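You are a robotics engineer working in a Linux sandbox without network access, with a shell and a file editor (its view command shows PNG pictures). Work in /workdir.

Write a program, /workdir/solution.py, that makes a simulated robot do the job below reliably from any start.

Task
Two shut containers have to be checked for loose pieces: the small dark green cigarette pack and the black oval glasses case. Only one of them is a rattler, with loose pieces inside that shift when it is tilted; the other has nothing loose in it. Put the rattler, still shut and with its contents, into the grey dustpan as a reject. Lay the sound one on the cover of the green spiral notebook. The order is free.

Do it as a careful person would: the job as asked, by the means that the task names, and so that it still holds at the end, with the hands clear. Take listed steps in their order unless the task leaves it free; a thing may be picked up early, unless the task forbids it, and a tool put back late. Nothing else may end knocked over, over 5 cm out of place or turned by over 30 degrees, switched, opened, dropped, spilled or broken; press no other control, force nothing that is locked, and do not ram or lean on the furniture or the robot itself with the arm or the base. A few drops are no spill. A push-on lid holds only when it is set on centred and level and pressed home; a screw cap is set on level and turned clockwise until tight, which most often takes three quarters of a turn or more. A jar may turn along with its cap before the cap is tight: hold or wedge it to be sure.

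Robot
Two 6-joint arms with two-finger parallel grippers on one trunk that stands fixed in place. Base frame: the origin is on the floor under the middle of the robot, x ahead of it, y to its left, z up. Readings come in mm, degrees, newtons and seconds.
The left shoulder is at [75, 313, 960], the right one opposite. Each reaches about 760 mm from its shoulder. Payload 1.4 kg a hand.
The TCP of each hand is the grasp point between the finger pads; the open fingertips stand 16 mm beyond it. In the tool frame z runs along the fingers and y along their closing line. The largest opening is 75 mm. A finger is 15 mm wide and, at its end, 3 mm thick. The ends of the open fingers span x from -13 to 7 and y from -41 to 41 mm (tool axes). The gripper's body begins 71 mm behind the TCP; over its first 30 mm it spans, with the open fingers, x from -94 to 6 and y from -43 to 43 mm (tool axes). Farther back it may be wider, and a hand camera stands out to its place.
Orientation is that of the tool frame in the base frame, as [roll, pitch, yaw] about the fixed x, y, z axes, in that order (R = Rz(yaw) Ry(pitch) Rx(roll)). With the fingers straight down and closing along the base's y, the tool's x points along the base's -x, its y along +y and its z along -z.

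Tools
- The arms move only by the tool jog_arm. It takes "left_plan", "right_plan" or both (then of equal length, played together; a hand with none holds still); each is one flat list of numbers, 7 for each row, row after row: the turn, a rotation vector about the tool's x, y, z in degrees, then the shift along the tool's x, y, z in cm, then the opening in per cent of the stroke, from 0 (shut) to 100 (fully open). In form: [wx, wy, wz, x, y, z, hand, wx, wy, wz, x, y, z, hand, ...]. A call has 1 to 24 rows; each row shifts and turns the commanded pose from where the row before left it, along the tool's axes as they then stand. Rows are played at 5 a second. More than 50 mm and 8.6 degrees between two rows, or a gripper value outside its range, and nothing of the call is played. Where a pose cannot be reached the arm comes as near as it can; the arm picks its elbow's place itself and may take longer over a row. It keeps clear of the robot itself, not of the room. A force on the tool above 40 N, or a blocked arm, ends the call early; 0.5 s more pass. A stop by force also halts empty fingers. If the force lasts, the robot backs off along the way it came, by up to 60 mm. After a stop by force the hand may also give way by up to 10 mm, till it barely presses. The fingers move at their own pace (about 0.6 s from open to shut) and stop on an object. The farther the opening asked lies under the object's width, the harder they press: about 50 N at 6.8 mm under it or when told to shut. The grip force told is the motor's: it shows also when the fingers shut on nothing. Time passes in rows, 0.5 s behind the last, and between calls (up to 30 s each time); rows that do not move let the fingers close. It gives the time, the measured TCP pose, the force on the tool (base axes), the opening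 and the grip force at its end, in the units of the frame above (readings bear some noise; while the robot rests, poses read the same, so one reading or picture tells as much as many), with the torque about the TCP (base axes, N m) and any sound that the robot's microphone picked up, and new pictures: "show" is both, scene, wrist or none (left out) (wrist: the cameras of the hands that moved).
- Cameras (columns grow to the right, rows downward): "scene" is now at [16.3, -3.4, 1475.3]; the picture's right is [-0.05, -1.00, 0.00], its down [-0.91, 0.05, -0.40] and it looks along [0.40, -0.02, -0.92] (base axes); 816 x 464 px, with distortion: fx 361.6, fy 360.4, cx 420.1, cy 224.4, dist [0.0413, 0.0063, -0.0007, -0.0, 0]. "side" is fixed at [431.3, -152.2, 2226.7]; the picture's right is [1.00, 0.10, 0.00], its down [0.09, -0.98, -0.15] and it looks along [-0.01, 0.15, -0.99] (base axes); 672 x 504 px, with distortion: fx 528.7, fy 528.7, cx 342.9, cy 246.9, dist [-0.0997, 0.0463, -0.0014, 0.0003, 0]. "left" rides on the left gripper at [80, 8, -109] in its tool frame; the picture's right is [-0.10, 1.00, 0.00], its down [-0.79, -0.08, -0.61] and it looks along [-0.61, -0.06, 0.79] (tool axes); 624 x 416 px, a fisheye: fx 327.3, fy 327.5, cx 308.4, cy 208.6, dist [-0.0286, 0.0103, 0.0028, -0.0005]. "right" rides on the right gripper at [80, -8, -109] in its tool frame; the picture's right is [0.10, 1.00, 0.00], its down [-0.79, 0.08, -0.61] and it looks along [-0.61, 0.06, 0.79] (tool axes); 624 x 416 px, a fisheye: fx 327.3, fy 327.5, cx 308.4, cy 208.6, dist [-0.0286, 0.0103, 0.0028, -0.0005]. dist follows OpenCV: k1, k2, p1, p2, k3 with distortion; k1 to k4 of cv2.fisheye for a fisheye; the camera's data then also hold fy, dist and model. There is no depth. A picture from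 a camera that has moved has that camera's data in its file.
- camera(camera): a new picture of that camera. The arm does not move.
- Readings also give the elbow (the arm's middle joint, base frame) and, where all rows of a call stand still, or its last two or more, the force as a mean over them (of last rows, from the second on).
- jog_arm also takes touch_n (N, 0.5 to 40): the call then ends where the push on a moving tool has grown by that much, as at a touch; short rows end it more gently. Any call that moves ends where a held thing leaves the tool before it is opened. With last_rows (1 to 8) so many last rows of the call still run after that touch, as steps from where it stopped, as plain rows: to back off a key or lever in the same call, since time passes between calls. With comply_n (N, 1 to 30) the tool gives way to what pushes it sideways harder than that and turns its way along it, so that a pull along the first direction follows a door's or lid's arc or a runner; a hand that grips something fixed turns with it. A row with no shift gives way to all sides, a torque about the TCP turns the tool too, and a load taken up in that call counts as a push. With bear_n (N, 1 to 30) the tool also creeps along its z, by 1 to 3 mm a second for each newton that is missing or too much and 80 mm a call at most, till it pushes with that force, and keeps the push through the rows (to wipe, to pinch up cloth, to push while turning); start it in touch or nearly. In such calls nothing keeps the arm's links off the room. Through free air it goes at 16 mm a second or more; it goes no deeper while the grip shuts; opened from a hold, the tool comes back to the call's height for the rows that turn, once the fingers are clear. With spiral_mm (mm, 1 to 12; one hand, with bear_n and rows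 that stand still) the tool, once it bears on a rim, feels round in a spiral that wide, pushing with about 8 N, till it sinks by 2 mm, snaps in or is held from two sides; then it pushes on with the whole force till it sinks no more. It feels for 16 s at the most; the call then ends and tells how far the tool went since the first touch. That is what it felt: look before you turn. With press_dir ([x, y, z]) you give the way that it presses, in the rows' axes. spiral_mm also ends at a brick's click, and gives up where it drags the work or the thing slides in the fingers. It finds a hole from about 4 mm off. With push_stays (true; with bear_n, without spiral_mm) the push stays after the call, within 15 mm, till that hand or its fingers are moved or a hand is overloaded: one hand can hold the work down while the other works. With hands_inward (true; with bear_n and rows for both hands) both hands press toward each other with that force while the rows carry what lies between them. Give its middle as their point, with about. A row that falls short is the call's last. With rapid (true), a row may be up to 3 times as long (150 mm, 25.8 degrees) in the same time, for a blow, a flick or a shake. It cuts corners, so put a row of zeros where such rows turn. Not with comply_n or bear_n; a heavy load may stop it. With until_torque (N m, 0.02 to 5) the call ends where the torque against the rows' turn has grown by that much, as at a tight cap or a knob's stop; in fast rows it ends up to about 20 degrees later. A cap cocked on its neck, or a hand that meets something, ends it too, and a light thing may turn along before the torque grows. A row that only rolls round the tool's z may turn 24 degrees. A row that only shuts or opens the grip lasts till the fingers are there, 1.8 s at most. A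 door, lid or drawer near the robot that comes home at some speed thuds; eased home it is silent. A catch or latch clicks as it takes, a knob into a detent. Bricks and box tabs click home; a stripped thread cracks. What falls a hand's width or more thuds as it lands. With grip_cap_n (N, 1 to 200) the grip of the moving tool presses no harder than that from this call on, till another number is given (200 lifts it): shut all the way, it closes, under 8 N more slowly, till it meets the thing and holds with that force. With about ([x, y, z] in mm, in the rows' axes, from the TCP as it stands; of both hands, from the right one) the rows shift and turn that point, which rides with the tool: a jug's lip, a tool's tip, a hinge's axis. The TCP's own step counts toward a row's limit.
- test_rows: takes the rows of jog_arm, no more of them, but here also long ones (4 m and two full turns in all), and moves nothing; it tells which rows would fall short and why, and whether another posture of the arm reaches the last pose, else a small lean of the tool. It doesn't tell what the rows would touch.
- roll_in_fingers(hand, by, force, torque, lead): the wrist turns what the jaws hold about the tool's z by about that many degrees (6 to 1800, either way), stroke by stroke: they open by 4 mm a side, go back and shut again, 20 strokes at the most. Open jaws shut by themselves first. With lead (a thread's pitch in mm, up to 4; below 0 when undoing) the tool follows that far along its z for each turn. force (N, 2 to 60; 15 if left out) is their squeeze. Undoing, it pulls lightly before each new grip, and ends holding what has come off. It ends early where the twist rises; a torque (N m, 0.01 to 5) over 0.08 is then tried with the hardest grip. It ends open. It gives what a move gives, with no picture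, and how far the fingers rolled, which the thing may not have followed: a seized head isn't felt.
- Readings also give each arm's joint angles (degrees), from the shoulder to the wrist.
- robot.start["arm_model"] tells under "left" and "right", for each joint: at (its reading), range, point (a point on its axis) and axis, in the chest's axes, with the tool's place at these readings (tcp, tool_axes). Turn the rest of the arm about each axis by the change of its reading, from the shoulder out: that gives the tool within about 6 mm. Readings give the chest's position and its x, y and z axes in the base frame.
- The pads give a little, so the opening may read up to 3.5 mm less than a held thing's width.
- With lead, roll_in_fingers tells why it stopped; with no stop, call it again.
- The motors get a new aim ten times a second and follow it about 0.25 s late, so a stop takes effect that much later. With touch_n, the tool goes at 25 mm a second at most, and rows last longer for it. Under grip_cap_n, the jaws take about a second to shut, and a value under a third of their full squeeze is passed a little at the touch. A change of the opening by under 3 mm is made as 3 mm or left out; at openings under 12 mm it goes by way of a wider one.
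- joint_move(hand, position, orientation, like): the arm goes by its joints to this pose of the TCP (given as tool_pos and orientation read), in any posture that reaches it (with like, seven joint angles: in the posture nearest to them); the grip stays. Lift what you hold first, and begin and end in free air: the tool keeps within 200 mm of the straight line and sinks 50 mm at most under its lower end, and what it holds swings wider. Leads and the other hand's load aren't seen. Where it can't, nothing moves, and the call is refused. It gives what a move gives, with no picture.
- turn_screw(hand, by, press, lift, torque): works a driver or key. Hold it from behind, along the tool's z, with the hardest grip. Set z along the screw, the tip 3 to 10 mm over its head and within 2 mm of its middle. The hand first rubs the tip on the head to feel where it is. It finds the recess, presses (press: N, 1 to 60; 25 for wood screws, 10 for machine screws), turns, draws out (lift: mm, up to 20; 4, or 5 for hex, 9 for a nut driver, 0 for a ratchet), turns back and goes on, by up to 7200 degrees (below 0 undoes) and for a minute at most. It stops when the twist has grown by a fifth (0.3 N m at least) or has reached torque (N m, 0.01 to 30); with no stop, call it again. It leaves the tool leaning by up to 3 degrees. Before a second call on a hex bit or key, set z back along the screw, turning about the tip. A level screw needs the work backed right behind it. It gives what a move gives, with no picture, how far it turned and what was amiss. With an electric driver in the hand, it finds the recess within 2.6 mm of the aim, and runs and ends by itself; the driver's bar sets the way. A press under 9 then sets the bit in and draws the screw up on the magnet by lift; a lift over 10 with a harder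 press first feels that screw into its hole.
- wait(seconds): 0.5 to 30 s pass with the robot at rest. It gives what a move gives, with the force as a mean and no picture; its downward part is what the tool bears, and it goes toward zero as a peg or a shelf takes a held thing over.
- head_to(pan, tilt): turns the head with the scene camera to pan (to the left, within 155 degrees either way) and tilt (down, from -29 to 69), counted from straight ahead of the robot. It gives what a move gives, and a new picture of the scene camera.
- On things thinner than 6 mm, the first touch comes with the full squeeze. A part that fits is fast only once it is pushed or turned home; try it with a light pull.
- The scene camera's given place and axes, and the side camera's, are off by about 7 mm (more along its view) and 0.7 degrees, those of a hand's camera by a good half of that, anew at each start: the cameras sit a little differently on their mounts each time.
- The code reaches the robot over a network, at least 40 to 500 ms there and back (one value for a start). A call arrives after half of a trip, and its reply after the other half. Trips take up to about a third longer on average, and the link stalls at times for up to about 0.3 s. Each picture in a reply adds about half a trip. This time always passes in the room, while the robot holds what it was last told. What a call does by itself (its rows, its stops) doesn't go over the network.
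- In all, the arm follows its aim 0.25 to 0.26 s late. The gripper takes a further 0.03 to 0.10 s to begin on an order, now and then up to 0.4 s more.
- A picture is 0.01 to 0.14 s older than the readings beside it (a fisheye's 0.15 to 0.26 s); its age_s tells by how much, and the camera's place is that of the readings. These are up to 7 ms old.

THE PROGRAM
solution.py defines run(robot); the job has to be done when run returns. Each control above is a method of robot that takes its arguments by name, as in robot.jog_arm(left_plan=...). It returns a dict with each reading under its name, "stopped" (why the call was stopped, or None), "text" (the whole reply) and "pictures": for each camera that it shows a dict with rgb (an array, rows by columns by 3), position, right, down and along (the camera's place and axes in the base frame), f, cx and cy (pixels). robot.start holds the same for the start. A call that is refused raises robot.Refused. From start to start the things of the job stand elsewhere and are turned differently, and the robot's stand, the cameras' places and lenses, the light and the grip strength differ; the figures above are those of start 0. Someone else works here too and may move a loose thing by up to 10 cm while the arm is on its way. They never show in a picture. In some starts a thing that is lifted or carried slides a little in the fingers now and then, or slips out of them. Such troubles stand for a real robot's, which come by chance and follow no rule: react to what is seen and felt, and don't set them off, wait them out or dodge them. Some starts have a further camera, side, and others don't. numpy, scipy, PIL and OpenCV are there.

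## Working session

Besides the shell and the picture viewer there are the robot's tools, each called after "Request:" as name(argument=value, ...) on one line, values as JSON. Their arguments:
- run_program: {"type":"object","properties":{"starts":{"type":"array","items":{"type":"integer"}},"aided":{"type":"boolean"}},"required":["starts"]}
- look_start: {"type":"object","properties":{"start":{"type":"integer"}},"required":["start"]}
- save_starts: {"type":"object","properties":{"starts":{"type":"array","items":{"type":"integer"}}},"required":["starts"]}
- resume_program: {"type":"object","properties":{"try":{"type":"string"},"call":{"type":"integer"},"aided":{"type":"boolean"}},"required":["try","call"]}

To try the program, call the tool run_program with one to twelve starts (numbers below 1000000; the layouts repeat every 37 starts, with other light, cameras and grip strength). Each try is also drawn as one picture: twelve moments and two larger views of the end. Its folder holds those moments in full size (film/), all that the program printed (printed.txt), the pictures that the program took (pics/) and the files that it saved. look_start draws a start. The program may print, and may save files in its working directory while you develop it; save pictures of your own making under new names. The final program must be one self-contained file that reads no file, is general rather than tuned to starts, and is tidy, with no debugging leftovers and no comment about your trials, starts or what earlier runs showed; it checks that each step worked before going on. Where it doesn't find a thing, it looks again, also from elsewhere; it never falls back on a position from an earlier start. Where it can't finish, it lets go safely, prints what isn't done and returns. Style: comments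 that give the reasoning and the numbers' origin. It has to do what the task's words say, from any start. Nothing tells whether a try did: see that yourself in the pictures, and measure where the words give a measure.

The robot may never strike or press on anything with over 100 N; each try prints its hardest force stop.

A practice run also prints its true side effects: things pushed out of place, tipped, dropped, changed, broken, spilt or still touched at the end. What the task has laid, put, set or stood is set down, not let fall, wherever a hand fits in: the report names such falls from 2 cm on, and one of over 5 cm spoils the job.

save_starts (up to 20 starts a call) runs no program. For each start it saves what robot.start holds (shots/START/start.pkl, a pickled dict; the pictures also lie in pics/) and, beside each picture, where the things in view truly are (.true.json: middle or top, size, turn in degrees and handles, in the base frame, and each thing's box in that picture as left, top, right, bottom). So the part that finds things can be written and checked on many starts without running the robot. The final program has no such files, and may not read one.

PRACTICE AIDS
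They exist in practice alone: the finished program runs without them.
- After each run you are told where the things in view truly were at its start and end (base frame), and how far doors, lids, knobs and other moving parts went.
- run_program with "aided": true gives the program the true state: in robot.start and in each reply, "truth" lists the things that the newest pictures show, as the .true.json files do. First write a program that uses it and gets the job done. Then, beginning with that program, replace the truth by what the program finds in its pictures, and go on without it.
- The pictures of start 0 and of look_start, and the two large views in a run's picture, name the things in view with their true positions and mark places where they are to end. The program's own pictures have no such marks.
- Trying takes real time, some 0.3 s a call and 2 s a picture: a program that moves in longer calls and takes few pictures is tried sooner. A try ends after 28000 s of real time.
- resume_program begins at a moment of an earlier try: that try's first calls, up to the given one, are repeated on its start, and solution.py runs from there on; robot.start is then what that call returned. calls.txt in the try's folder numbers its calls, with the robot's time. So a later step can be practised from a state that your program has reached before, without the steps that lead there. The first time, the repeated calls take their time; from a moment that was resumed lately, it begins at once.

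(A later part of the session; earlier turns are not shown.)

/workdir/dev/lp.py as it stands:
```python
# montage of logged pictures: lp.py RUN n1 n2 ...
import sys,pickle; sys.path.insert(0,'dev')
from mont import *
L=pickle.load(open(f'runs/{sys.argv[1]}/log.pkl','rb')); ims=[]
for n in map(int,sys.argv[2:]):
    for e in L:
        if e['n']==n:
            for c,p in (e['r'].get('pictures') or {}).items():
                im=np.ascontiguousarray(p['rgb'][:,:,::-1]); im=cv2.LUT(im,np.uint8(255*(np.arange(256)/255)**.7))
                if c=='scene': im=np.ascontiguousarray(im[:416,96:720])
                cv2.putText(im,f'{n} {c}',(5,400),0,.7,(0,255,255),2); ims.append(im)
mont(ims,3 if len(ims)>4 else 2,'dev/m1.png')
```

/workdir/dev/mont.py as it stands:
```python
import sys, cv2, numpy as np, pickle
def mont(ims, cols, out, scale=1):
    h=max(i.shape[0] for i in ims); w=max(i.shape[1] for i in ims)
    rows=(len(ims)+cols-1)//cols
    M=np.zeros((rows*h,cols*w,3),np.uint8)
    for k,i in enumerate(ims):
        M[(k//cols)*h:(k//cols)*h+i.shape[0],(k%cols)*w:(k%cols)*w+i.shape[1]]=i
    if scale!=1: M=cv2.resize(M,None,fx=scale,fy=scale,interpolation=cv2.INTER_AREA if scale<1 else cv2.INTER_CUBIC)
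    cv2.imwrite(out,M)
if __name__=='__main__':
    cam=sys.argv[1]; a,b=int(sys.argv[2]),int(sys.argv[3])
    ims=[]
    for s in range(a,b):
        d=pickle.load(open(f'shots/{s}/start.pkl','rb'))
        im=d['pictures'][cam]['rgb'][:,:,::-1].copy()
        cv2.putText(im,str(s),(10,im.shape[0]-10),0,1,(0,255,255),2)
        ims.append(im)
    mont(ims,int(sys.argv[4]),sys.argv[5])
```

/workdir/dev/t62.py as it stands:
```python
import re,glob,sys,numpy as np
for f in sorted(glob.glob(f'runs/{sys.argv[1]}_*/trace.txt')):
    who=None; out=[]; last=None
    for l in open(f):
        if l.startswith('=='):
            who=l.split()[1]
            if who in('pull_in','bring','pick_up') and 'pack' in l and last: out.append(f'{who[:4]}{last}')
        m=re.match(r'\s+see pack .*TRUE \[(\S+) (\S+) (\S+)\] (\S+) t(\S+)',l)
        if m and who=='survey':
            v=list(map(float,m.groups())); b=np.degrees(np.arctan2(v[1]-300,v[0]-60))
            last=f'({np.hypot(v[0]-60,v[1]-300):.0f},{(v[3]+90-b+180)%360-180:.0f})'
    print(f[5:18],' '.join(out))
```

Request:
run_program(starts=[1124,1161,1144,1181,1218,1157,1156,1198], aided=true)

```text
start 1124: the program ran to its end; ended at 236 s after 110 calls; force stops 0; side effects: none; picture: runs/062_start1124/film.png
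truly, at the start (base frame, mm): cigarette pack middle [709.0, 509.0, 753.0], turned -66.0 degrees; dustpan middle [470.0, -240.0, 775.0], turned -86.0 degrees; glasses case middle [496.0, 307.0, 763.0], turned 79.0 degrees; notebook middle [621.0, 99.0, 749.0], turned -103.0 degrees
truly, at the end (base frame, mm): cigarette pack middle [486.0, -273.0, 757.0], turned 108.0 degrees; dustpan middle [470.0, -240.0, 775.0], turned -86.0 degrees; glasses case middle [629.0, 101.0, 776.0], turned -9.0 degrees; notebook middle [621.0, 99.0, 749.0], turned -103.0 degrees
truly, parts that move: cigarette pack lid turns from 0 (shut) to 150 (open) degrees: -0 at the start, -0 to -0 on the way, -0 at the end; cover of the black paperback book turns from 0 (shut) to 180 (open) degrees: -0 at the start, -0 to -0 on the way, -0 at the end; front half of the black paperback book turns from 0 (shut) to 180 (open) degrees: -0 at the start, -0 to -0 on the way, -0 at the end; cover of the pale pink paperback book turns from 0 (shut) to 180 (open) degrees: -0 at the start, -0 to -0 on the way, -0 at the end; front half of the pale pink paperback book turns from 0 (shut) to 180 (open) degrees: -0 at the start, -0 to -0 on the way, -0 at the end; cover of the white paperback book turns from 0 (shut) to 180 (open) degrees: -0 at the start, -0 to -0 on the way, -0 at the end; front half of the white paperback book turns from 0 (shut) to 180 (open) degrees: -0 at the start, -0 to -0 on the way, -0 at the end; cover of the yellow paperback book turns from 0 (shut) to 180 (open) degrees: -0 at the start, -0 to -0 on the way, -0 at the end
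Looking again: the glasses case has been moved.
Tilted the glasses case: nothing was heard or felt.
Tilted the cigarette pack: nothing was heard or felt.
No rattle was heard or felt in either; the cigarette pack is the reject by elimination.
Done: the glasses case lies on the notebook.
Done: the cigarette pack lies in the dustpan.

start 1161: the program ran to its end; ended at 717 s after 287 calls; force stops 0; side effects: none; picture: runs/062_start1161/film.png
truly, at the start (base frame, mm): cigarette pack middle [709.0, 509.0, 753.0], turned -66.0 degrees; dustpan middle [470.0, -240.0, 775.0], turned -86.0 degrees; glasses case middle [496.0, 307.0, 763.0], turned 79.0 degrees; notebook middle [621.0, 99.0, 749.0], turned -103.0 degrees
truly, at the end (base frame, mm): cigarette pack middle [461.0, -276.0, 757.0], turned -71.0 degrees; dustpan middle [474.0, -240.0, 775.0], turned -86.0 degrees; glasses case middle [618.0, 106.0, 776.0], turned -14.0 degrees; notebook middle [623.0, 99.0, 749.0], turned -103.0 degrees
truly, parts that move: cigarette pack lid turns from 0 (shut) to 150 (open) degrees: -0 at the start, -0 to -0 on the way, -0 at the end; cover of the pale pink paperback book turns from 0 (shut) to 180 (open) degrees: -0 at the start, -0 to -0 on the way, -0 at the end; front half of the pale pink paperback book turns from 0 (shut) to 180 (open) degrees: -0 at the start, -0 to -0 on the way, -0 at the end; cover of the black paperback book turns from 0 (shut) to 180 (open) degrees: -0 at the start, -0 to -0 on the way, -0 at the end; front half of the black paperback book turns from 0 (shut) to 180 (open) degrees: -0 at the start, -0 to -0 on the way, -0 at the end; cover of the white paperback book turns from 0 (shut) to 180 (open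) degrees: -0 at the start, -0 to -0 on the way, -0 at the end; front half of the white paperback book turns from 0 (shut) to 180 (open) degrees: -0 at the start, -0 to -0 on the way, -0 at the end; cover of the yellow paperback book turns from 0 (shut) to 180 (open) degrees: -0 at the start, -0 to -0 on the way, -0 at the end
Tilted the glasses case: nothing was heard or felt.
Looking again: the left hand does not see the cigarette pack where it was.
Looking again: there is no room to draw the glasses case in.
Looking again: there is no room to draw the glasses case in.
Looking again: there is no room to draw the glasses case in.
Looking again: there is no room to draw the glasses case in.
Tilted the cigarette pack: nothing was heard or felt.
Looking again: the cigarette pack has been moved.
No rattle was heard or felt in either; the cigarette pack is the reject by elimination.
Done: the glasses case lies on the notebook.
Done: the cigarette pack lies in the dustpan.

start 1144: the program ran to its end; ended at 232 s after 110 calls; force stops 0; side effects: none; picture: runs/062_start1144/film.png
truly, at the start (base frame, mm): cigarette pack middle [800.0, 342.0, 753.0], turned -86.0 degrees; dustpan middle [427.0, -325.0, 775.0], turned -101.0 degrees; glasses case middle [391.0, 227.0, 763.0], turned -88.0 degrees; notebook middle [503.0, 19.0, 749.0], turned 76.0 degrees
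truly, at the end (base frame, mm): cigarette pack middle [428.0, -365.0, 757.0], turned 89.0 degrees; dustpan middle [427.0, -325.0, 775.0], turned -101.0 degrees; glasses case middle [505.0, 40.0, 776.0], turned 165.0 degrees; notebook middle [503.0, 19.0, 749.0], turned 76.0 degrees; cigarette pack lid middle [387.0, -364.0, 760.0], turned to -0.0 degrees (shut 0.0, open 150.0)
truly, parts that move: cigarette pack lid turns from 0 (shut) to 150 (open) degrees: -0 at the start, -0 to 0.1 on the way, -0 at the end; cover of the white paperback book turns from 0 (shut) to 180 (open) degrees: -0 at the start, -0 to -0 on the way, -0 at the end; front half of the white paperback book turns from 0 (shut) to 180 (open) degrees: -0 at the start, -0 to -0 on the way, -0 at the end; cover of the pale pink paperback book turns from 0 (shut) to 180 (open) degrees: -0 at the start, -0 to -0 on the way, -0 at the end; front half of the pale pink paperback book turns from 0 (shut) to 180 (open) degrees: -0 at the start, -0 to -0 on the way, -0 at the end; cover of the black paperback book turns from 0 (shut) to 180 (open) degrees: -0 at the start, -0 to -0 on the way, -0 at the end; front half of the black paperback book turns from 0 (shut) to 180 (open) degrees: -0 at the start, -0 to -0 on the way, -0 at the end; cover of the yellow paperback book turns from 0 (shut) to 180 (open) degrees: -0 at the start, -0 to -0 on the way, -0 at the end
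Looking again: the glasses case has been moved.
Tilted the glasses case: nothing was heard or felt.
Tilted the cigarette pack: nothing was heard or felt.
No rattle was heard or felt in either; the cigarette pack is the reject by elimination.
Done: the glasses case lies on the notebook.
Done: the cigarette pack lies in the dustpan.

start 1181: the program ran to its end; ended at 216 s after 96 calls; force stops 0; side effects: none; picture: runs/062_start1181/film.png
truly, at the start (base frame, mm): cigarette pack middle [800.0, 342.0, 753.0], turned -86.0 degrees; dustpan middle [427.0, -325.0, 775.0], turned -101.0 degrees; glasses case middle [391.0, 227.0, 763.0], turned -88.0 degrees; notebook middle [503.0, 19.0, 749.0], turned 76.0 degrees
truly, at the end (base frame, mm): cigarette pack middle [428.0, -352.0, 757.0], turned -90.0 degrees; dustpan middle [427.0, -325.0, 775.0], turned -101.0 degrees; glasses case middle [508.0, 40.0, 776.0], turned -12.0 degrees; notebook middle [503.0, 19.0, 749.0], turned 77.0 degrees
truly, parts that move: cigarette pack lid turns from 0 (shut) to 150 (open) degrees: -0 at the start, -0 to -0 on the way, -0 at the end; cover of the pale pink paperback book turns from 0 (shut) to 180 (open) degrees: -0 at the start, -0 to -0 on the way, -0 at the end; front half of the pale pink paperback book turns from 0 (shut) to 180 (open) degrees: -0 at the start, -0 to -0 on the way, -0 at the end; cover of the white paperback book turns from 0 (shut) to 180 (open) degrees: -0 at the start, -0 to -0 on the way, -0 at the end; front half of the white paperback book turns from 0 (shut) to 180 (open) degrees: -0 at the start, -0 to -0 on the way, -0 at the end; cover of the black paperback book turns from 0 (shut) to 180 (open) degrees: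 -0 at the start, -0 to -0 on the way, -0 at the end; front half of the black paperback book turns from 0 (shut) to 180 (open) degrees: -0 at the start, -0 to -0 on the way, -0 at the end; cover of the yellow paperback book turns from 0 (shut) to 180 (open) degrees: -0 at the start, -0 to -0 on the way, -0 at the end
Tilted the glasses case: nothing was heard or felt.
Tilted the cigarette pack: nothing was heard or felt.
No rattle was heard or felt in either; the cigarette pack is the reject by elimination.
Done: the glasses case lies on the notebook.
Done: the cigarette pack lies in the dustpan.

start 1218: the program ran to its end; ended at 292 s after 130 calls; force stops 0; side effects: none; picture: runs/062_start1218/film.png
truly, at the start (base frame, mm): cigarette pack middle [800.0, 342.0, 753.0], turned -86.0 degrees; dustpan middle [427.0, -325.0, 775.0], turned -101.0 degrees; glasses case middle [391.0, 227.0, 763.0], turned -88.0 degrees; notebook middle [503.0, 19.0, 749.0], turned 76.0 degrees
truly, at the end (base frame, mm): cigarette pack middle [426.0, -365.0, 757.0], turned -90.0 degrees; dustpan middle [427.0, -325.0, 775.0], turned -101.0 degrees; glasses case middle [498.0, 40.0, 776.0], turned 167.0 degrees; notebook middle [503.0, 19.0, 749.0], turned 76.0 degrees; cigarette pack lid middle [467.0, -366.0, 760.0], turned to -0.0 degrees (shut 0.0, open 150.0)
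truly, parts that move: cigarette pack lid turns from 0 (shut) to 150 (open) degrees: -0 at the start, -0 to -0 on the way, -0 at the end; cover of the pale pink paperback book turns from 0 (shut) to 180 (open) degrees: -0 at the start, -0 to -0 on the way, -0 at the end; front half of the pale pink paperback book turns from 0 (shut) to 180 (open) degrees: -0 at the start, -0 to -0 on the way, -0 at the end; cover of the white paperback book turns from 0 (shut) to 180 (open) degrees: -0 at the start, -0 to -0 on the way, -0 at the end; front half of the white paperback book turns from 0 (shut) to 180 (open) degrees: -0 at the start, -0 to -0 on the way, -0 at the end; cover of the black paperback book turns from 0 (shut) to 180 (open) degrees: -0 at the start, -0 to -0 on the way, -0 at the end; front half of the black paperback book turns from 0 (shut) to 180 (open) degrees: -0 at the start, -0 to -0 on the way, -0 at the end; cover of the yellow paperback book turns from 0 (shut) to 180 (open) degrees: -0 at the start, -0 to -0 on the way, -0 at the end
Looking again: the glasses case has been moved.
Tilted the glasses case: nothing was heard or felt.
Tilted the cigarette pack: nothing was heard or felt.
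Looking again: right arm: the cigarette pack is no longer in the fingers.
No rattle was heard or felt in either; the cigarette pack is the reject by elimination.
Done: the glasses case lies on the notebook.
Done: the cigarette pack lies in the dustpan.

start 1157: the program ran to its end; ended at 207 s after 90 calls; force stops 0; side effects: none; picture: runs/062_start1157/film.png
truly, at the start (base frame, mm): cigarette pack middle [682.0, 322.0, 753.0], turned -87.0 degrees; dustpan middle [423.0, -318.0, 775.0], turned 90.0 degrees; glasses case middle [333.0, 218.0, 763.0], turned -60.0 degrees; notebook middle [573.0, 88.0, 749.0], turned -83.0 degrees; cover of the yellow paperback book middle [648.0, -112.0, 775.0], turned to -0.0 degrees (shut 0.0, open 180.0); front half of the yellow paperback book middle [648.0, -112.0, 772.0], turned to -0.0 degrees (shut 0.0, open 180.0); yellow paperback book middle [648.0, -112.0, 765.0], turned -94.0 degrees; cover of the blue paperback book middle [650.0, -115.0, 760.0], turned to -0.0 degrees (shut 0.0, open 180.0)
truly, at the end (base frame, mm): cigarette pack middle [414.0, -265.0, 757.0], turned -101.0 degrees; dustpan middle [423.0, -318.0, 775.0], turned 90.0 degrees; glasses case middle [558.0, 93.0, 776.0], turned 7.0 degrees; notebook middle [573.0, 88.0, 749.0], turned -83.0 degrees
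truly, parts that move: cover of the yellow paperback book turns from 0 (shut) to 180 (open) degrees: -0 at the start, -0 to -0 on the way, -0 at the end; front half of the yellow paperback book turns from 0 (shut) to 180 (open) degrees: -0 at the start, -0 to -0 on the way, -0 at the end; cover of the blue paperback book turns from 0 (shut) to 180 (open) degrees: -0 at the start, -0 to -0 on the way, -0 at the end; cigarette pack lid turns from 0 (shut) to 150 (open) degrees: -0 at the start, -0 to -0 on the way, -0 at the end; cover of the pale pink paperback book turns from 0 (shut) to 180 (open) degrees: -0 at the start, -0 to -0 on the way, -0 at the end; front half of the pale pink paperback book turns from 0 (shut) to 180 (open) degrees: -0 at the start, -0 to -0 on the way, -0 at the end; cover of the white paperback book turns from 0 (shut) to 180 (open) degrees: -0 at the start, -0 to -0 on the way, -0 at the end; front half of the white paperback book turns from 0 (shut) to 180 (open) degrees: -0 at the start, -0 to -0 on the way, -0 at the end
Tilted the glasses case: nothing was heard or felt.
Tilted the cigarette pack: nothing was heard or felt.
No rattle was heard or felt in either; the cigarette pack is the reject by elimination.
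Done: the glasses case lies on the notebook.
Done: the cigarette pack lies in the dustpan.

start 1156: the program ran to its end; ended at 225 s after 98 calls; force stops 0; side effects: none; picture: runs/062_start1156/film.png
truly, at the start (base frame, mm): cigarette pack middle [762.0, 202.0, 753.0], turned -61.0 degrees; dustpan middle [473.0, -318.0, 775.0], turned 90.0 degrees; glasses case middle [418.0, 340.0, 763.0], turned -34.0 degrees; notebook middle [466.0, 34.0, 749.0], turned -28.0 degrees
truly, at the end (base frame, mm): cigarette pack middle [479.0, -267.0, 757.0], turned -106.0 degrees; dustpan middle [473.0, -318.0, 775.0], turned 90.0 degrees; glasses case middle [471.0, 46.0, 776.0], turned -120.0 degrees; notebook middle [466.0, 34.0, 749.0], turned -28.0 degrees
truly, parts that move: cigarette pack lid turns from 0 (shut) to 150 (open) degrees: -0 at the start, -0 to 0.7 on the way, -0 at the end; cover of the yellow paperback book turns from 0 (shut) to 180 (open) degrees: -0 at the start, -0 to -0 on the way, -0 at the end; front half of the yellow paperback book turns from 0 (shut) to 180 (open) degrees: -0 at the start, -0 to -0 on the way, -0 at the end; cover of the blue paperback book turns from 0 (shut) to 180 (open) degrees: -0 at the start, -0 to -0 on the way, -0 at the end; front half of the blue paperback book turns from 0 (shut) to 180 (open) degrees: -0 at the start, -0 to -0 on the way, -0 at the end; cover of the white paperback book turns from 0 (shut) to 180 (open) degrees: -0 at the start, -0 to -0 on the way, -0 at the end; front half of the white paperback book turns from 0 (shut) to 180 (open) degrees: -0 at the start, -0 to -0 on the way, -0 at the end; cover of the pale pink paperback book turns from 0 (shut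) to 180 (open) degrees: -0 at the start, -0 to -0 on the way, -0 at the end
Looking again: the glasses case has been moved.
Looking again: the fingers did not glide along the glasses case.
Tilted the glasses case: nothing was heard or felt.
Tilted the cigarette pack: nothing was heard or felt.
Looking again: left arm: the cigarette pack is no longer in the fingers.
No rattle was heard or felt in either; the cigarette pack is the reject by elimination.
Done: the glasses case lies on the notebook.
Done: the cigarette pack lies in the dustpan.

start 1198: the program ran to its end; ended at 251 s after 107 calls; force stops 0; side effects: none; picture: runs/062_start1198/film.png
truly, at the start (base frame, mm): cigarette pack middle [709.0, 509.0, 753.0], turned -66.0 degrees; dustpan middle [470.0, -240.0, 775.0], turned -86.0 degrees; glasses case middle [496.0, 307.0, 763.0], turned 79.0 degrees; notebook middle [621.0, 99.0, 749.0], turned -103.0 degrees
truly, at the end (base frame, mm): cigarette pack middle [466.0, -288.0, 757.0], turned -71.0 degrees; dustpan middle [473.0, -241.0, 775.0], turned -85.0 degrees; glasses case middle [623.0, 104.0, 776.0], turned -11.0 degrees; notebook middle [621.0, 99.0, 749.0], turned -103.0 degrees
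truly, parts that move: cigarette pack lid turns from 0 (shut) to 150 (open) degrees: -0 at the start, -0 to -0 on the way, 0 at the end; cover of the pale pink paperback book turns from 0 (shut) to 180 (open) degrees: -0 at the start, -0 to -0 on the way, -0 at the end; front half of the pale pink paperback book turns from 0 (shut) to 180 (open) degrees: -0 at the start, -0 to -0 on the way, -0 at the end; cover of the black paperback book turns from 0 (shut) to 180 (open) degrees: -0 at the start, -0 to -0 on the way, -0 at the end; front half of the black paperback book turns from 0 (shut) to 180 (open) degrees: -0 at the start, -0 to -0 on the way, -0 at the end; cover of the white paperback book turns from 0 (shut) to 180 (open) degrees: -0 at the start, -0 to -0 on the way, -0 at the end; front half of the white paperback book turns from 0 (shut) to 180 (open) degrees: -0 at the start, -0 to -0 on the way, -0 at the end; cover of the yellow paperback book turns from 0 (shut) to 180 (open) degrees: -0 at the start, -0 to -0 on the way, -0 at the end
Tilted the glasses case: nothing was heard or felt.
Tilted the cigarette pack: nothing was heard or felt.
No rattle was heard or felt in either; the cigarette pack is the reject by elimination.
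Done: the glasses case lies on the notebook.
Done: the cigarette pack lies in the dustpan.
```

```bash
cd /workdir && python dev/t62.py 062
```

```text
062_start1124 pull(682,6) pull(691,37) pull(640,10) pull(649,37) pick(604,9) pick(419,-78)
062_start1144 pull(741,1) pull(745,-21) pull(756,-41) pull(689,-46) pick(623,-17) pick(531,-24)
062_start1156 pull(709,37) pull(629,30) pick(592,9) pick(360,61)
062_start1157 pull(622,1) pull(630,34) pick(600,5) pick(480,51)
062_start1161 pull(682,6) pull(690,35) pull(646,5) pull(653,35) pull(615,5) pull(601,7) pick(609,33) pick(403,81) pick(403,81)
062_start1181 pull(741,1) pull(747,25) pull(660,32) pick(630,1) pick(345,73)
062_start1198 pull(682,6) pull(690,33) pull(647,3) pull(655,36) pick(610,8) pick(409,80)
062_start1218 pull(741,1) pull(746,23) pull(666,25) pull(642,-7) pull(650,-34) pick(611,-5) pick(345,72) pick(338,75)
```

```bash
cd /workdir && grep -n -E "^==|see case|Trouble|again|loose" runs/062_start1161/trace.txt | grep -v "== survey" | cut -c1-150 | head -150
```

```text
5:   see case [507 316 743] 78  q1.00 s1.00 [0.0 0.0] TRUE [496 307 763] 79.0 t1
8:== pull_in pack [726 520 743] 25
20:   see case [507 316 743] 78  q1.00 s1.00 [0.0 0.0] TRUE [496 307 763] 79.0 t1
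23:== pull_in pack [734 488 749] 50
35:   see case [507 315 743] 78  q1.00 s1.00 [0.0 0.0] TRUE [496 307 763] 79.0 t1
38:== pull_in pack [670 530 748] 26
53:   see case [507 316 743] 78  q1.00 s1.00 [0.0 0.0] TRUE [496 307 763] 79.0 t1
56:== pull_in pack [687 504 740] 52
68:   see case [507 316 743] 78  q1.00 s1.00 [0.0 0.0] TRUE [496 307 763] 79.0 t1
72:== pick_up case [493 312 747] 78
74:   see case [499 309 739] 78  q0.97 s1.00 [-1.5 1.1] TRUE [496 307 763] 79.0 t1
77:   see case [498 307 745] 77  q0.87 s1.00 [-0.7 1.3] TRUE [496 307 763] 79.0 t1
80:   see case [498 307 743] 77  q0.90 s1.00 [-0.6 1.3] TRUE [496 307 763] 79.0 t1
98:== lower case [616 99 752] -13
109:   see case [657 551 743] 28  q0.53 s1.00 [0.0 0.0] TRUE [150 573 991] 84.0 t27
112:   see case [105 394 743] 161  q0.55 s1.00 [0.0 0.0] TRUE [150 573 991] 84.0 t27
113:   see case [697 -106 743] 92  q0.58 s1.00 [0.0 0.0] TRUE [150 573 991] 84.0 t27
116:   see case [414 -190 739] 3  q0.66 s1.00 [0.0 0.0] TRUE [335 241 1013] 12.0 t17
119:   see case [760 653 743] 93  q0.44 s1.00 [0.0 0.0] TRUE [149 570 993] 84.0 t26
120:== pull_in pack [636 543 739] 29
127:== recover
136:   see case [696 603 743] 149  q0.98 s1.00 [0.0 0.0] TRUE [683 595 763] -32.0 t0
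141:== pull_in case [688 596 739] 149
143:   see case [689 597 747] 147  q0.84 s0.58 [-0.4 -0.9] TRUE [683 595 763] -32.0 t0
146:   see case [687 594 750] 148  q0.88 s0.60 [-0.1 -1.4] TRUE [683 595 763] -32.0 t0
158:   see case [691 615 743] 155  q0.95 s1.00 [0.0 0.0] TRUE [679 607 763] -26.0 t1
161:== pull_in case [685 609 747] 155
163:   see case [682 610 750] 154  q0.89 s0.56 [-0.4 -0.6] TRUE [679 607 763] -26.0 t1
166:   see case [681 609 751] 154  q0.84 s0.59 [-0.1 -1.2] TRUE [679 607 763] -26.0 t1
178:   see case [683 623 743] 167  q0.92 s1.00 [0.0 0.0] TRUE [670 616 763] -14.0 t1
181:== pull_in case [674 619 750] 167
183:   see case [671 621 746] 170  q0.78 s0.74 [0.3 0.1] TRUE [670 616 763] -14.0 t1
184:   see case [673 620 727] 174 UPSET61 q0.59 s0.76 [-0.5 -0.3] TRUE [670 616 763] -14.0 t1
187:   see case [673 624 744] 168  q1.00 s0.43 [0.1 -0.0] TRUE [670 616 763] -14.0 t1
199:   see case [644 622 743] 160  q0.90 s1.00 [0.0 0.0] TRUE [632 614 763] -21.0 t0
202:== pull_in case [632 620 746] 160
204:   see case [634 619 749] 159  q0.85 s0.59 [0.4 -0.7] TRUE [632 614 763] -21.0 t0
205:   see case [609 632 768] 166 UPSET61 q0.53 s0.46 [-0.5 -0.5] TRUE [632 614 763] -21.0 t0
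208:== recover
215:   see case [644 622 743] 160  q0.95 s1.00 [0.0 0.0] TRUE [632 614 763] -21.0 t0
218:== pull_in case [634 619 749] 160
220:   see case [643 614 734] 158  q0.80 s0.59 [0.2 -0.2] TRUE [632 614 763] -21.0 t0
221:   see case [609 640 774] 159 UPSET61 q0.85 s0.43 [-0.9 -0.9] TRUE [632 614 763] -21.0 t0
224:== recover
231:   see case [644 622 743] 160  q0.97 s1.00 [0.0 0.0] TRUE [632 614 763] -21.0 t0
234:== pull_in case [644 614 734] 160
236:   see case [644 613 736] 158  q0.81 s0.57 [0.1 -0.7] TRUE [632 614 763] -21.0 t0
237:   see case [634 628 733] 158 UPSET61 q0.53 s0.51 [-0.1 0.1] TRUE [632 614 763] -21.0 t0
240:== recover
247:   see case [644 622 743] 159  q0.91 s1.00 [0.0 0.0] TRUE [631 614 763] -22.0 t0
250:== pull_in case [644 613 736] 159
252:   see case [677 612 733] 157  q0.76 s0.85 [-0.3 -1.5] TRUE [631 614 763] -22.0 t0
253:   see case [626 616 746] 157 UPSET61 q0.62 s0.90 [0.3 -0.3] TRUE [631 614 763] -22.0 t0
256:== recover
264:   see case [644 623 743] 159  q0.88 s1.00 [0.0 0.0] TRUE [631 614 763] -22.0 t0
267:== pull_in pack [669 522 733] 30
282:   see case [716 678 743] 158  q0.94 s1.00 [0.0 0.0] TRUE [703 669 763] -23.0 t1
285:== pull_in case [707 671 741] 158
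287:   see case [700 676 743] 156  q0.96 s0.67 [0.4 0.6] TRUE [703 669 763] -23.0 t1
290:   see case [701 672 745] 155  q0.85 s0.65 [0.6 0.6] TRUE [703 669 763] -23.0 t1
299:   see case [711 679 743] 19  q0.96 s1.00 [0.0 0.0] TRUE [696 671 763] 19.0 t0
302:== pull_in case [695 677 743] 19
304:   see case [699 675 749] 19  q0.91 s1.00 [-0.3 0.7] TRUE [696 671 763] 19.0 t0
307:   see case [699 672 750] 18  q0.86 s1.00 [-0.3 0.2] TRUE [696 671 763] 19.0 t0
316:   see case [710 680 743] 1  q0.98 s1.00 [0.0 0.0] TRUE [696 672 763] -1.0 t1
319:== pull_in case [698 676 749] 1
321:   see case [694 679 742] -1  q0.87 s0.82 [0.1 0.2] TRUE [696 672 763] -1.0 t1
324:   see case [694 677 744] -2  q0.82 s0.67 [-0.1 0.5] TRUE [696 672 763] -1.0 t1
333:   see case [712 686 743] 25  q0.81 s1.00 [0.0 0.0] TRUE [698 678 763] 25.0 t1
334:   see case [701 657 743] 31 UPSET61 q0.64 s1.00 [0.0 0.0] TRUE [698 678 763] 25.0 t1
337:== pull_in case [696 684 742] 25
339:   see case [701 682 749] 24  q0.92 s1.00 [-0.3 0.6] TRUE [698 678 763] 25.0 t1
342:   see case [701 677 747] 25  q0.87 s1.00 [-1.3 1.0] TRUE [698 678 763] 25.0 t1
351:   see case [712 687 743] 19  q0.86 s1.00 [0.0 0.0] TRUE [698 678 763] 19.0 t1
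354:== pull_in case [701 683 749] 19
356:   see case [701 684 750] 19  q0.93 s1.00 [0.1 0.3] TRUE [698 678 763] 19.0 t1
359:   see case [699 680 747] 19  q0.91 s1.00 [-1.2 1.0] TRUE [698 678 763] 19.0 t1
368:   see case [712 688 743] 1  q0.94 s1.00 [0.0 0.0] TRUE [698 679 763] 0.0 t0
371:== pull_in case [701 685 750] 1
373:   see case [696 686 744] -1  q0.89 s0.69 [0.1 0.3] TRUE [698 679 763] 0.0 t0
376:   see case [698 682 744] -1  q0.78 s0.68 [-0.0 0.6] TRUE [698 679 763] 0.0 t0
385:   see case [710 693 743] 38  q0.99 s1.00 [0.0 0.0] TRUE [696 684 763] 38.0 t0
388:== pull_in case [695 691 744] 38
390:   see case [694 687 741] 36  q0.94 s0.69 [-0.5 2.4] TRUE [696 684 763] 38.0 t0
393:   see case [695 685 744] 37  q0.89 s0.74 [-0.1 1.4] TRUE [696 684 763] 38.0 t0
402:   see case [711 693 743] 44  q1.00 s1.00 [0.0 0.0] TRUE [696 684 763] 45.0 t1
405:== pull_in case [694 687 741] 44
407:   see case [694 689 742] 44  q0.96 s1.00 [-0.8 1.7] TRUE [696 684 763] 45.0 t1
410:   see case [694 688 740] 44  q0.88 s1.00 [-0.8 2.7] TRUE [696 684 763] 45.0 t1
419:   see case [711 693 743] 56  q1.00 s1.00 [0.0 0.0] TRUE [696 684 763] 57.0 t0
422:== pull_in case [694 688 742] 56
424:   see case [698 684 748] 56  q0.86 s0.80 [-1.3 0.7] TRUE [696 684 763] 57.0 t0
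427:   see case [698 681 752] 58  q0.59 s0.69 [0.0 -0.5] TRUE [696 684 763] 57.0 t0
436:   see case [670 693 743] 49  q1.00 s1.00 [0.0 0.0] TRUE [656 684 763] 49.0 t15
439:== pull_in case [658 684 748] 49
441:   see case [657 686 746] 47  q0.84 s1.00 [-0.5 0.3] TRUE [656 684 763] 49.0 t15
442:   see case [655 671 728] 46 UPSET61 q0.44 s1.00 [0.3 0.5] TRUE [656 684 763] 49.0 t15
445:   see case [654 686 742] 47  q0.90 s1.00 [-1.1 1.8] TRUE [656 684 763] 49.0 t15
454:   see case [673 693 743] 76  q0.98 s1.00 [0.0 0.0] TRUE [659 684 763] 76.0 t15
457:== pull_in case [660 687 746] 76
459:   see case [663 691 744] 76  q0.72 s1.00 [-0.7 -0.4] TRUE [659 684 763] 76.0 t15
460:   see case [651 706 756] 74 UPSET61 q0.67 s0.86 [0.3 -2.0] TRUE [659 684 763] 76.0 t15
463:   see case [654 688 753] 74  q0.76 s0.81 [-0.1 0.7] TRUE [659 684 763] 76.0 t15
472:   see case [623 680 743] 72  q0.97 s1.00 [0.0 0.0] TRUE [608 671 763] 73.0 t1
475:== pull_in case [612 678 744] 72
477:   see case [610 675 750] 72  q0.89 s0.95 [-0.2 -0.0] TRUE [608 671 763] 73.0 t1
480:   see case [612 674 749] 71  q0.85 s0.90 [-0.2 -0.7] TRUE [608 671 763] 73.0 t1
489:   see case [576 669 743] 67  q0.96 s1.00 [0.0 0.0] TRUE [561 659 763] 67.0 t15
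493:== pick_up case [563 664 750] 67
495:   see case [564 667 741] 67  q0.88 s1.00 [-2.5 0.5] TRUE [561 659 763] 67.0 t15
498:   see case [561 664 746] 67  q0.62 s1.00 [-1.8 0.0] TRUE [561 659 763] 67.0 t15
501:   see case [559 664 747] 69  q0.52 s1.00 [-0.4 -0.3] TRUE [561 659 763] 67.0 t15
515:== lower case [612 104 754] -13
527:   see case [635 115 743] 163  q0.87 s1.00 [0.0 0.0] TRUE [618 106 776] -14.0 t0
531:== pick_up pack [638 512 741] 51
555:== lower pack [443 158 747] 60
567:   see case [636 117 743] 165  q0.86 s1.00 [0.0 0.0] TRUE [618 106 776] -14.0 t0
571:== pick_up pack [451 174 743] 61
579:== recover
584:   see case [636 117 743] 165  q0.87 s1.00 [0.0 0.0] TRUE [618 106 776] -14.0 t0
588:== pick_up pack [445 168 748] 61
608:== lower pack [457 -273 751] 19
621:   see case [635 114 743] 162  q0.90 s1.00 [0.0 0.0] TRUE [618 106 776] -14.0 t0
```

View /workdir/runs/062_start1161/film.png

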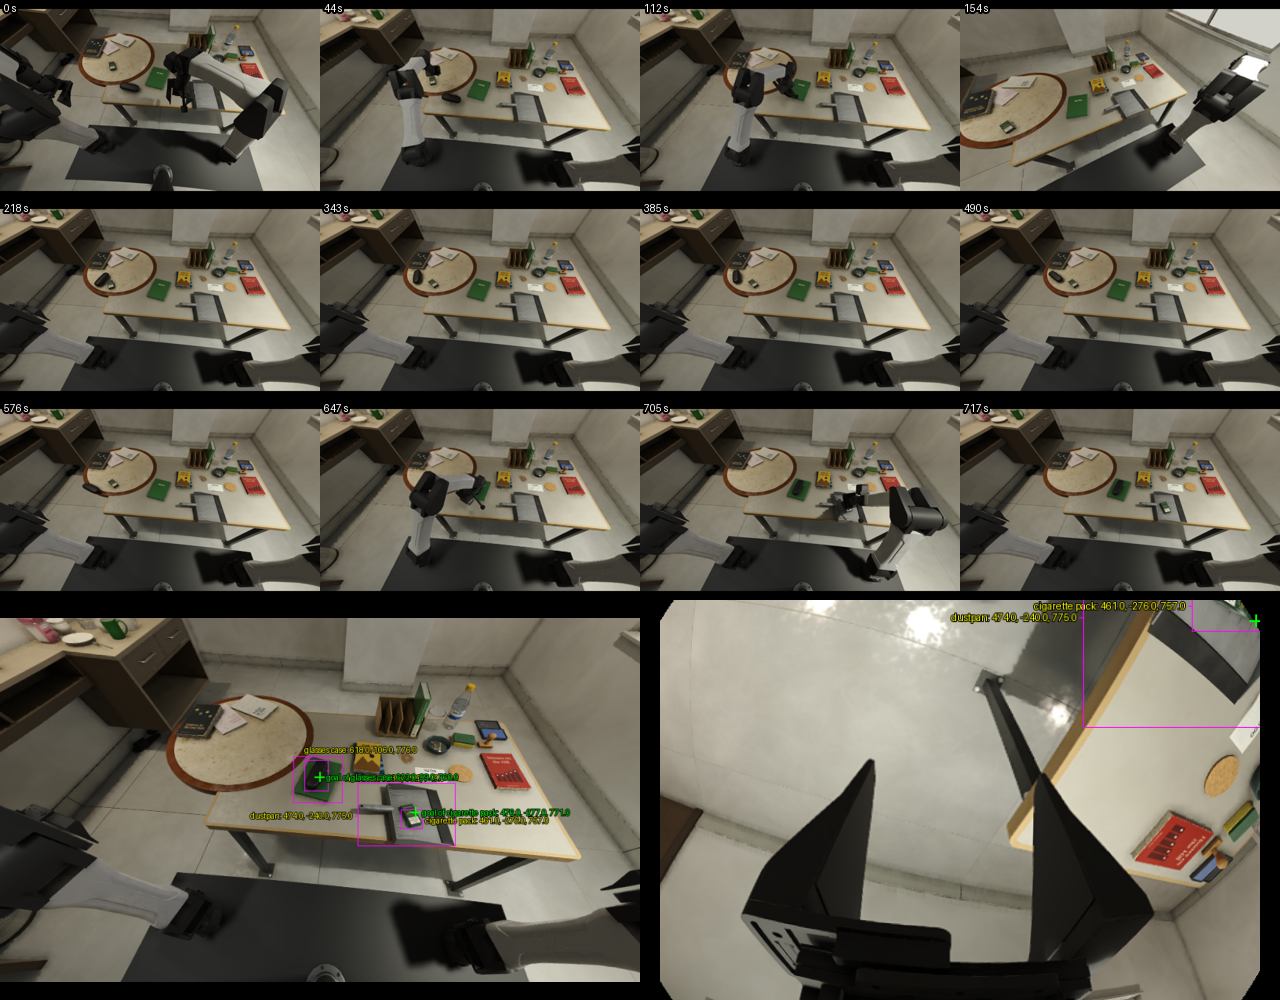

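```bash
cd /workdir && sed -n 72,135p runs/062_start1161/trace.txt | cut -c1-170; sed -n 60,100p runs/062_start1161/calls.txt | tr '\n' ';'
```

```text
== pick_up case [493 312 747] 78
36 l t99.4 n11 at[468 205 861] err[-2 -0 5] e81 F[-4 2 -0] w74.9 g0 T[496 307 763] t1  
   see case [499 309 739] 78  q0.97 s1.00 [-1.5 1.1] TRUE [496 307 763] 79.0 t1
   strap -0.68
37 l t101.3 n5 at[492 234 812] err[3 -2 8] e84 F[-1 -0 3] w74.9 g0 T[496 307 763] t1  
   see case [498 307 745] 77  q0.87 s1.00 [-0.7 1.3] TRUE [496 307 763] 79.0 t1
   strap -0.79
38 l t102.7 n3 at[490 250 786] err[4 -1 6] e88 F[1 -1 2] w74.9 g0 T[496 307 763] t1  
   see case [498 307 743] 77  q0.90 s1.00 [-0.6 1.3] TRUE [496 307 763] 79.0 t1
   strap -0.80
39 l t104.6 n5 at[492 261 762] err[3 -3 13] e90 F[-2 -0 4] w74.9 g0 T[496 307 763] t1  
40 l t105.4 n1 at[492 261 762] err[3 -3 1] e90 F[1 -1 1] w74.9 g0 T[496 307 763] t1  
41 l t107.2 n6 at[497 302 763] err[-1 -2 -0] e90 F[0 -2 1] w74.9 g0 T[495 311 763] t1  
42 l t108.8 n3 at[498 302 763] err[-1 -2 -0] e90 F[-3 1 -1] w71.3 g22 T[495 311 763] t1  
43 l t110.2 n4 at[495 303 848] err[-3 -2 -10] e82 F[2 -0 -4] w71.3 g23 T[492 311 847] t1  
44 l t112.0 n5 at[520 178 847] err[-4 2 1] e76 F[-5 2 -1] w71.3 g22 T[522 189 845] t1  
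   held [-4.9 -2.5 17.8] 0 TRUE dz 21 t1
45 l t116.8 n20 at[522 177 848] err[-2 0 2] e76 F[-2 1 2] w71.3 g22 T[524 188 847] t2  
   held [-4.9 -1.8 18.5] 0 TRUE dz 20 t2
46 l t122.3 n24 at[518 178 845] err[-5 2 -1] e77 F[-6 1 -1] w71.3 g22 T[521 190 844] t2  
   check [-0.007] 0 True
47 l t125.6 n13 at[610 102 851] err[-0 3 1] e36 F[-0 0 -1] w71.3 g22 T[619 109 849] t2  
   held [-4.9 -3.7 17.5] 0 TRUE dz 22 t2
   goals moved False
49 l t127.3 n4 at[610 95 794] err[-0 2 4] e43 F[-7 4 1] w71.3 g22 T[618 103 791] t2  
   goals moved False
== lower case [616 99 752] -13
51 l t128.3 n1 at[611 96 784] err[0 2 2] e46 F[10 -4 -0] w71.3 g22 T[618 103 780] t2  
52 l t129.1 n1 at[611 95 779] err[2 0 6] e47 F[9 -3 3] w71.3 g22 T[619 102 776] t2  
53 l t129.9 n1 at[615 93 778] err[5 -1 14] e47 F[-2 0 6] w71.3 g22 T[623 101 776] t1  
54 l t131.0 n2 at[613 94 781] err[-1 2 -2] e43 F[-10 5 -0] w71.3 g22 T[621 102 779] t2  
  -> 8.37
55 l t132.0 n2 at[614 93 784] err[0 1 1] e43 F[-7 2 0] w74.9 g0 T[620 101 776] t1  
56 l t133.8 n6 at[589 103 869] err[-1 2 -14] e46 F[11 -4 -1] w74.9 g0 T[594 110 860] t2  
== survey
57 l t137.8 n17 at[149 570 1000] err[2 2 -4] e88 F[-1 -0 0] w74.9 g0 T[150 573 991] t27  
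   see pack [644 550 743] 29  q0.87 s1.00 [0.0 0.0] TRUE [627 539 753] -62.0 t0
   see case [657 551 743] 28  q0.53 s1.00 [0.0 0.0] TRUE [150 573 991] 84.0 t27
   see notebook [624 106 743] 167  q1.00 s1.00 [0.0 0.0] TRUE [621 99 749] -103.0 t0
   see dustpan [480 -285 743] -86  q0.89 s1.00 [0.0 0.0] TRUE [470 -240 775] -86.0 t0
   see case [105 394 743] 161  q0.55 s1.00 [0.0 0.0] TRUE [150 573 991] 84.0 t27
   see case [697 -106 743] 92  q0.58 s1.00 [0.0 0.0] TRUE [150 573 991] 84.0 t27
61 l t147.7 n7 at[332 237 1020] err[2 -3 -3] e93 F[-0 0 -2] w74.9 g0 T[335 241 1013] t17  
62 l t149.8 n7 at[148 566 1001] err[1 -1 -2] e89 F[-0 -2 -2] w74.9 g0 T[149 570 993] t26  
   see case [414 -190 739] 3  q0.66 s1.00 [0.0 0.0] TRUE [335 241 1013] 12.0 t17
63 r t152.2 n7 at[332 -240 1021] err[2 0 -2] e94 F[2 -1 -0] w74.9 g0 T[149 570 993] t26  
64 r t154.4 n7 at[145 -567 1004] err[-2 0 -0] e89 F[-2 3 -2] w74.9 g0 T[149 570 993] t26  
   see case [760 653 743] 93  q0.44 s1.00 [0.0 0.0] TRUE [149 570 993] 84.0 t26
== pull_in pack [636 543 739] 29
65 l t158.7 n16 at[599 524 815] err[-1 -4 -3] e105 F[-0 -0 2] w71.9 g21 T[627 539 753] t0  
   see pack [622 552 737] 45  q0.09 s0.88 [-0.5 0.4] TRUE [627 539 753] -62.0 t0
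   see pack [633 569 736] -157 UPSET21 q0.13 s1.00 [0.3 -1.0] TRUE [627 539 753] -62.0 t0
   see pack [612 561 740] -134 UPSET46 q0.15 s0.95 [-0.2 0.3] TRUE [627 539 753] -62.0 t0
   see pack [622 540 738] -137 UPSET88 q0.11 s0.95 [1.1 0.2] TRUE [627 539 753] -62.0 t0
!! pull_in the left hand does not see the cigarette pack where it was
== recover
66 l t160.5 n2 at[601 525 819] err[2 -3 0] e105 F[-0 -1 2] w74.9 g0 T[624 522 753] t0  
67 l t161.7 n3 at[600 525 860] err[0 -2 -8] e105 F[1 -0 -3] w74.9 g0 T[624 522 753] t0  
== survey
68 l t164.8 n12 at[147 570 1002] err[0 2 -1] e88 F[2 2 -1] w74.9 g0 T[624 522 753] t0  
   see pack [641 534 743] 30  q0.67 s1.00 [0.0 0.0] TRUE [624 522 753] -61.0 t0
   see pack [689 558 743] -160 UPSET21 q0.53 s1.00 [0.0 0.0] TRUE [624 522 753] -61.0 t0
   see pack [476 -111 743] 96 UPSET46 q0.45 s1.00 [0.0 0.0] TRUE [624 522 753] -61.0 t0
   see pack [628 507 743] 8 UPSET88 q0.35 s1.00 [0.0 0.0] TRUE [624 522 753] -61.0 t0
60 145.1 s head_to;61 147.7 s jog_arm;62 149.8 s jog_arm;63 152.2 s jog_arm;64 154.4 s jog_arm;65 158.7 s jog_arm;66 160.5 s jog_arm;67 161.7 s jog_arm;68 164.8 s jog_arm;69 166.2 s head_to;70 171.4 s head_to;71 173.9 s head_to;72 179.8 s jog_arm;73 183.9 s jog_arm;74 185.8 s jog_arm;75 186.7 s jog_arm;76 187.5 s jog_arm;77 189.5 s jog_arm;78 192.9 s jog_arm;79 194.4 s head_to;80 203.4 s jog_arm;81 207.7 s jog_arm;82 209.5 s jog_arm;83 210.5 s jog_arm;84 211.5 s jog_arm;85 213.6 s jog_arm;86 216.9 s jog_arm;87 218.0 s head_to;88 226.3 s jog_arm;89 230.3 s jog_arm;90 232.1 s jog_arm;91 233.1 s jog_arm;92 234.4 s jog_arm;93 236.4 s jog_arm;94 239.0 s jog_arm;95 240.1 s head_to;96 249.4 s jog_arm;97 253.7 s jog_arm;98 254.8 s head_to;99 264.4 s jog_arm;100 269.0 s jog_arm;
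```

```bash
cd /workdir && python dev/lp.py 062_start1161 38 44 47 61 65 58
```

```text
(no output)
```

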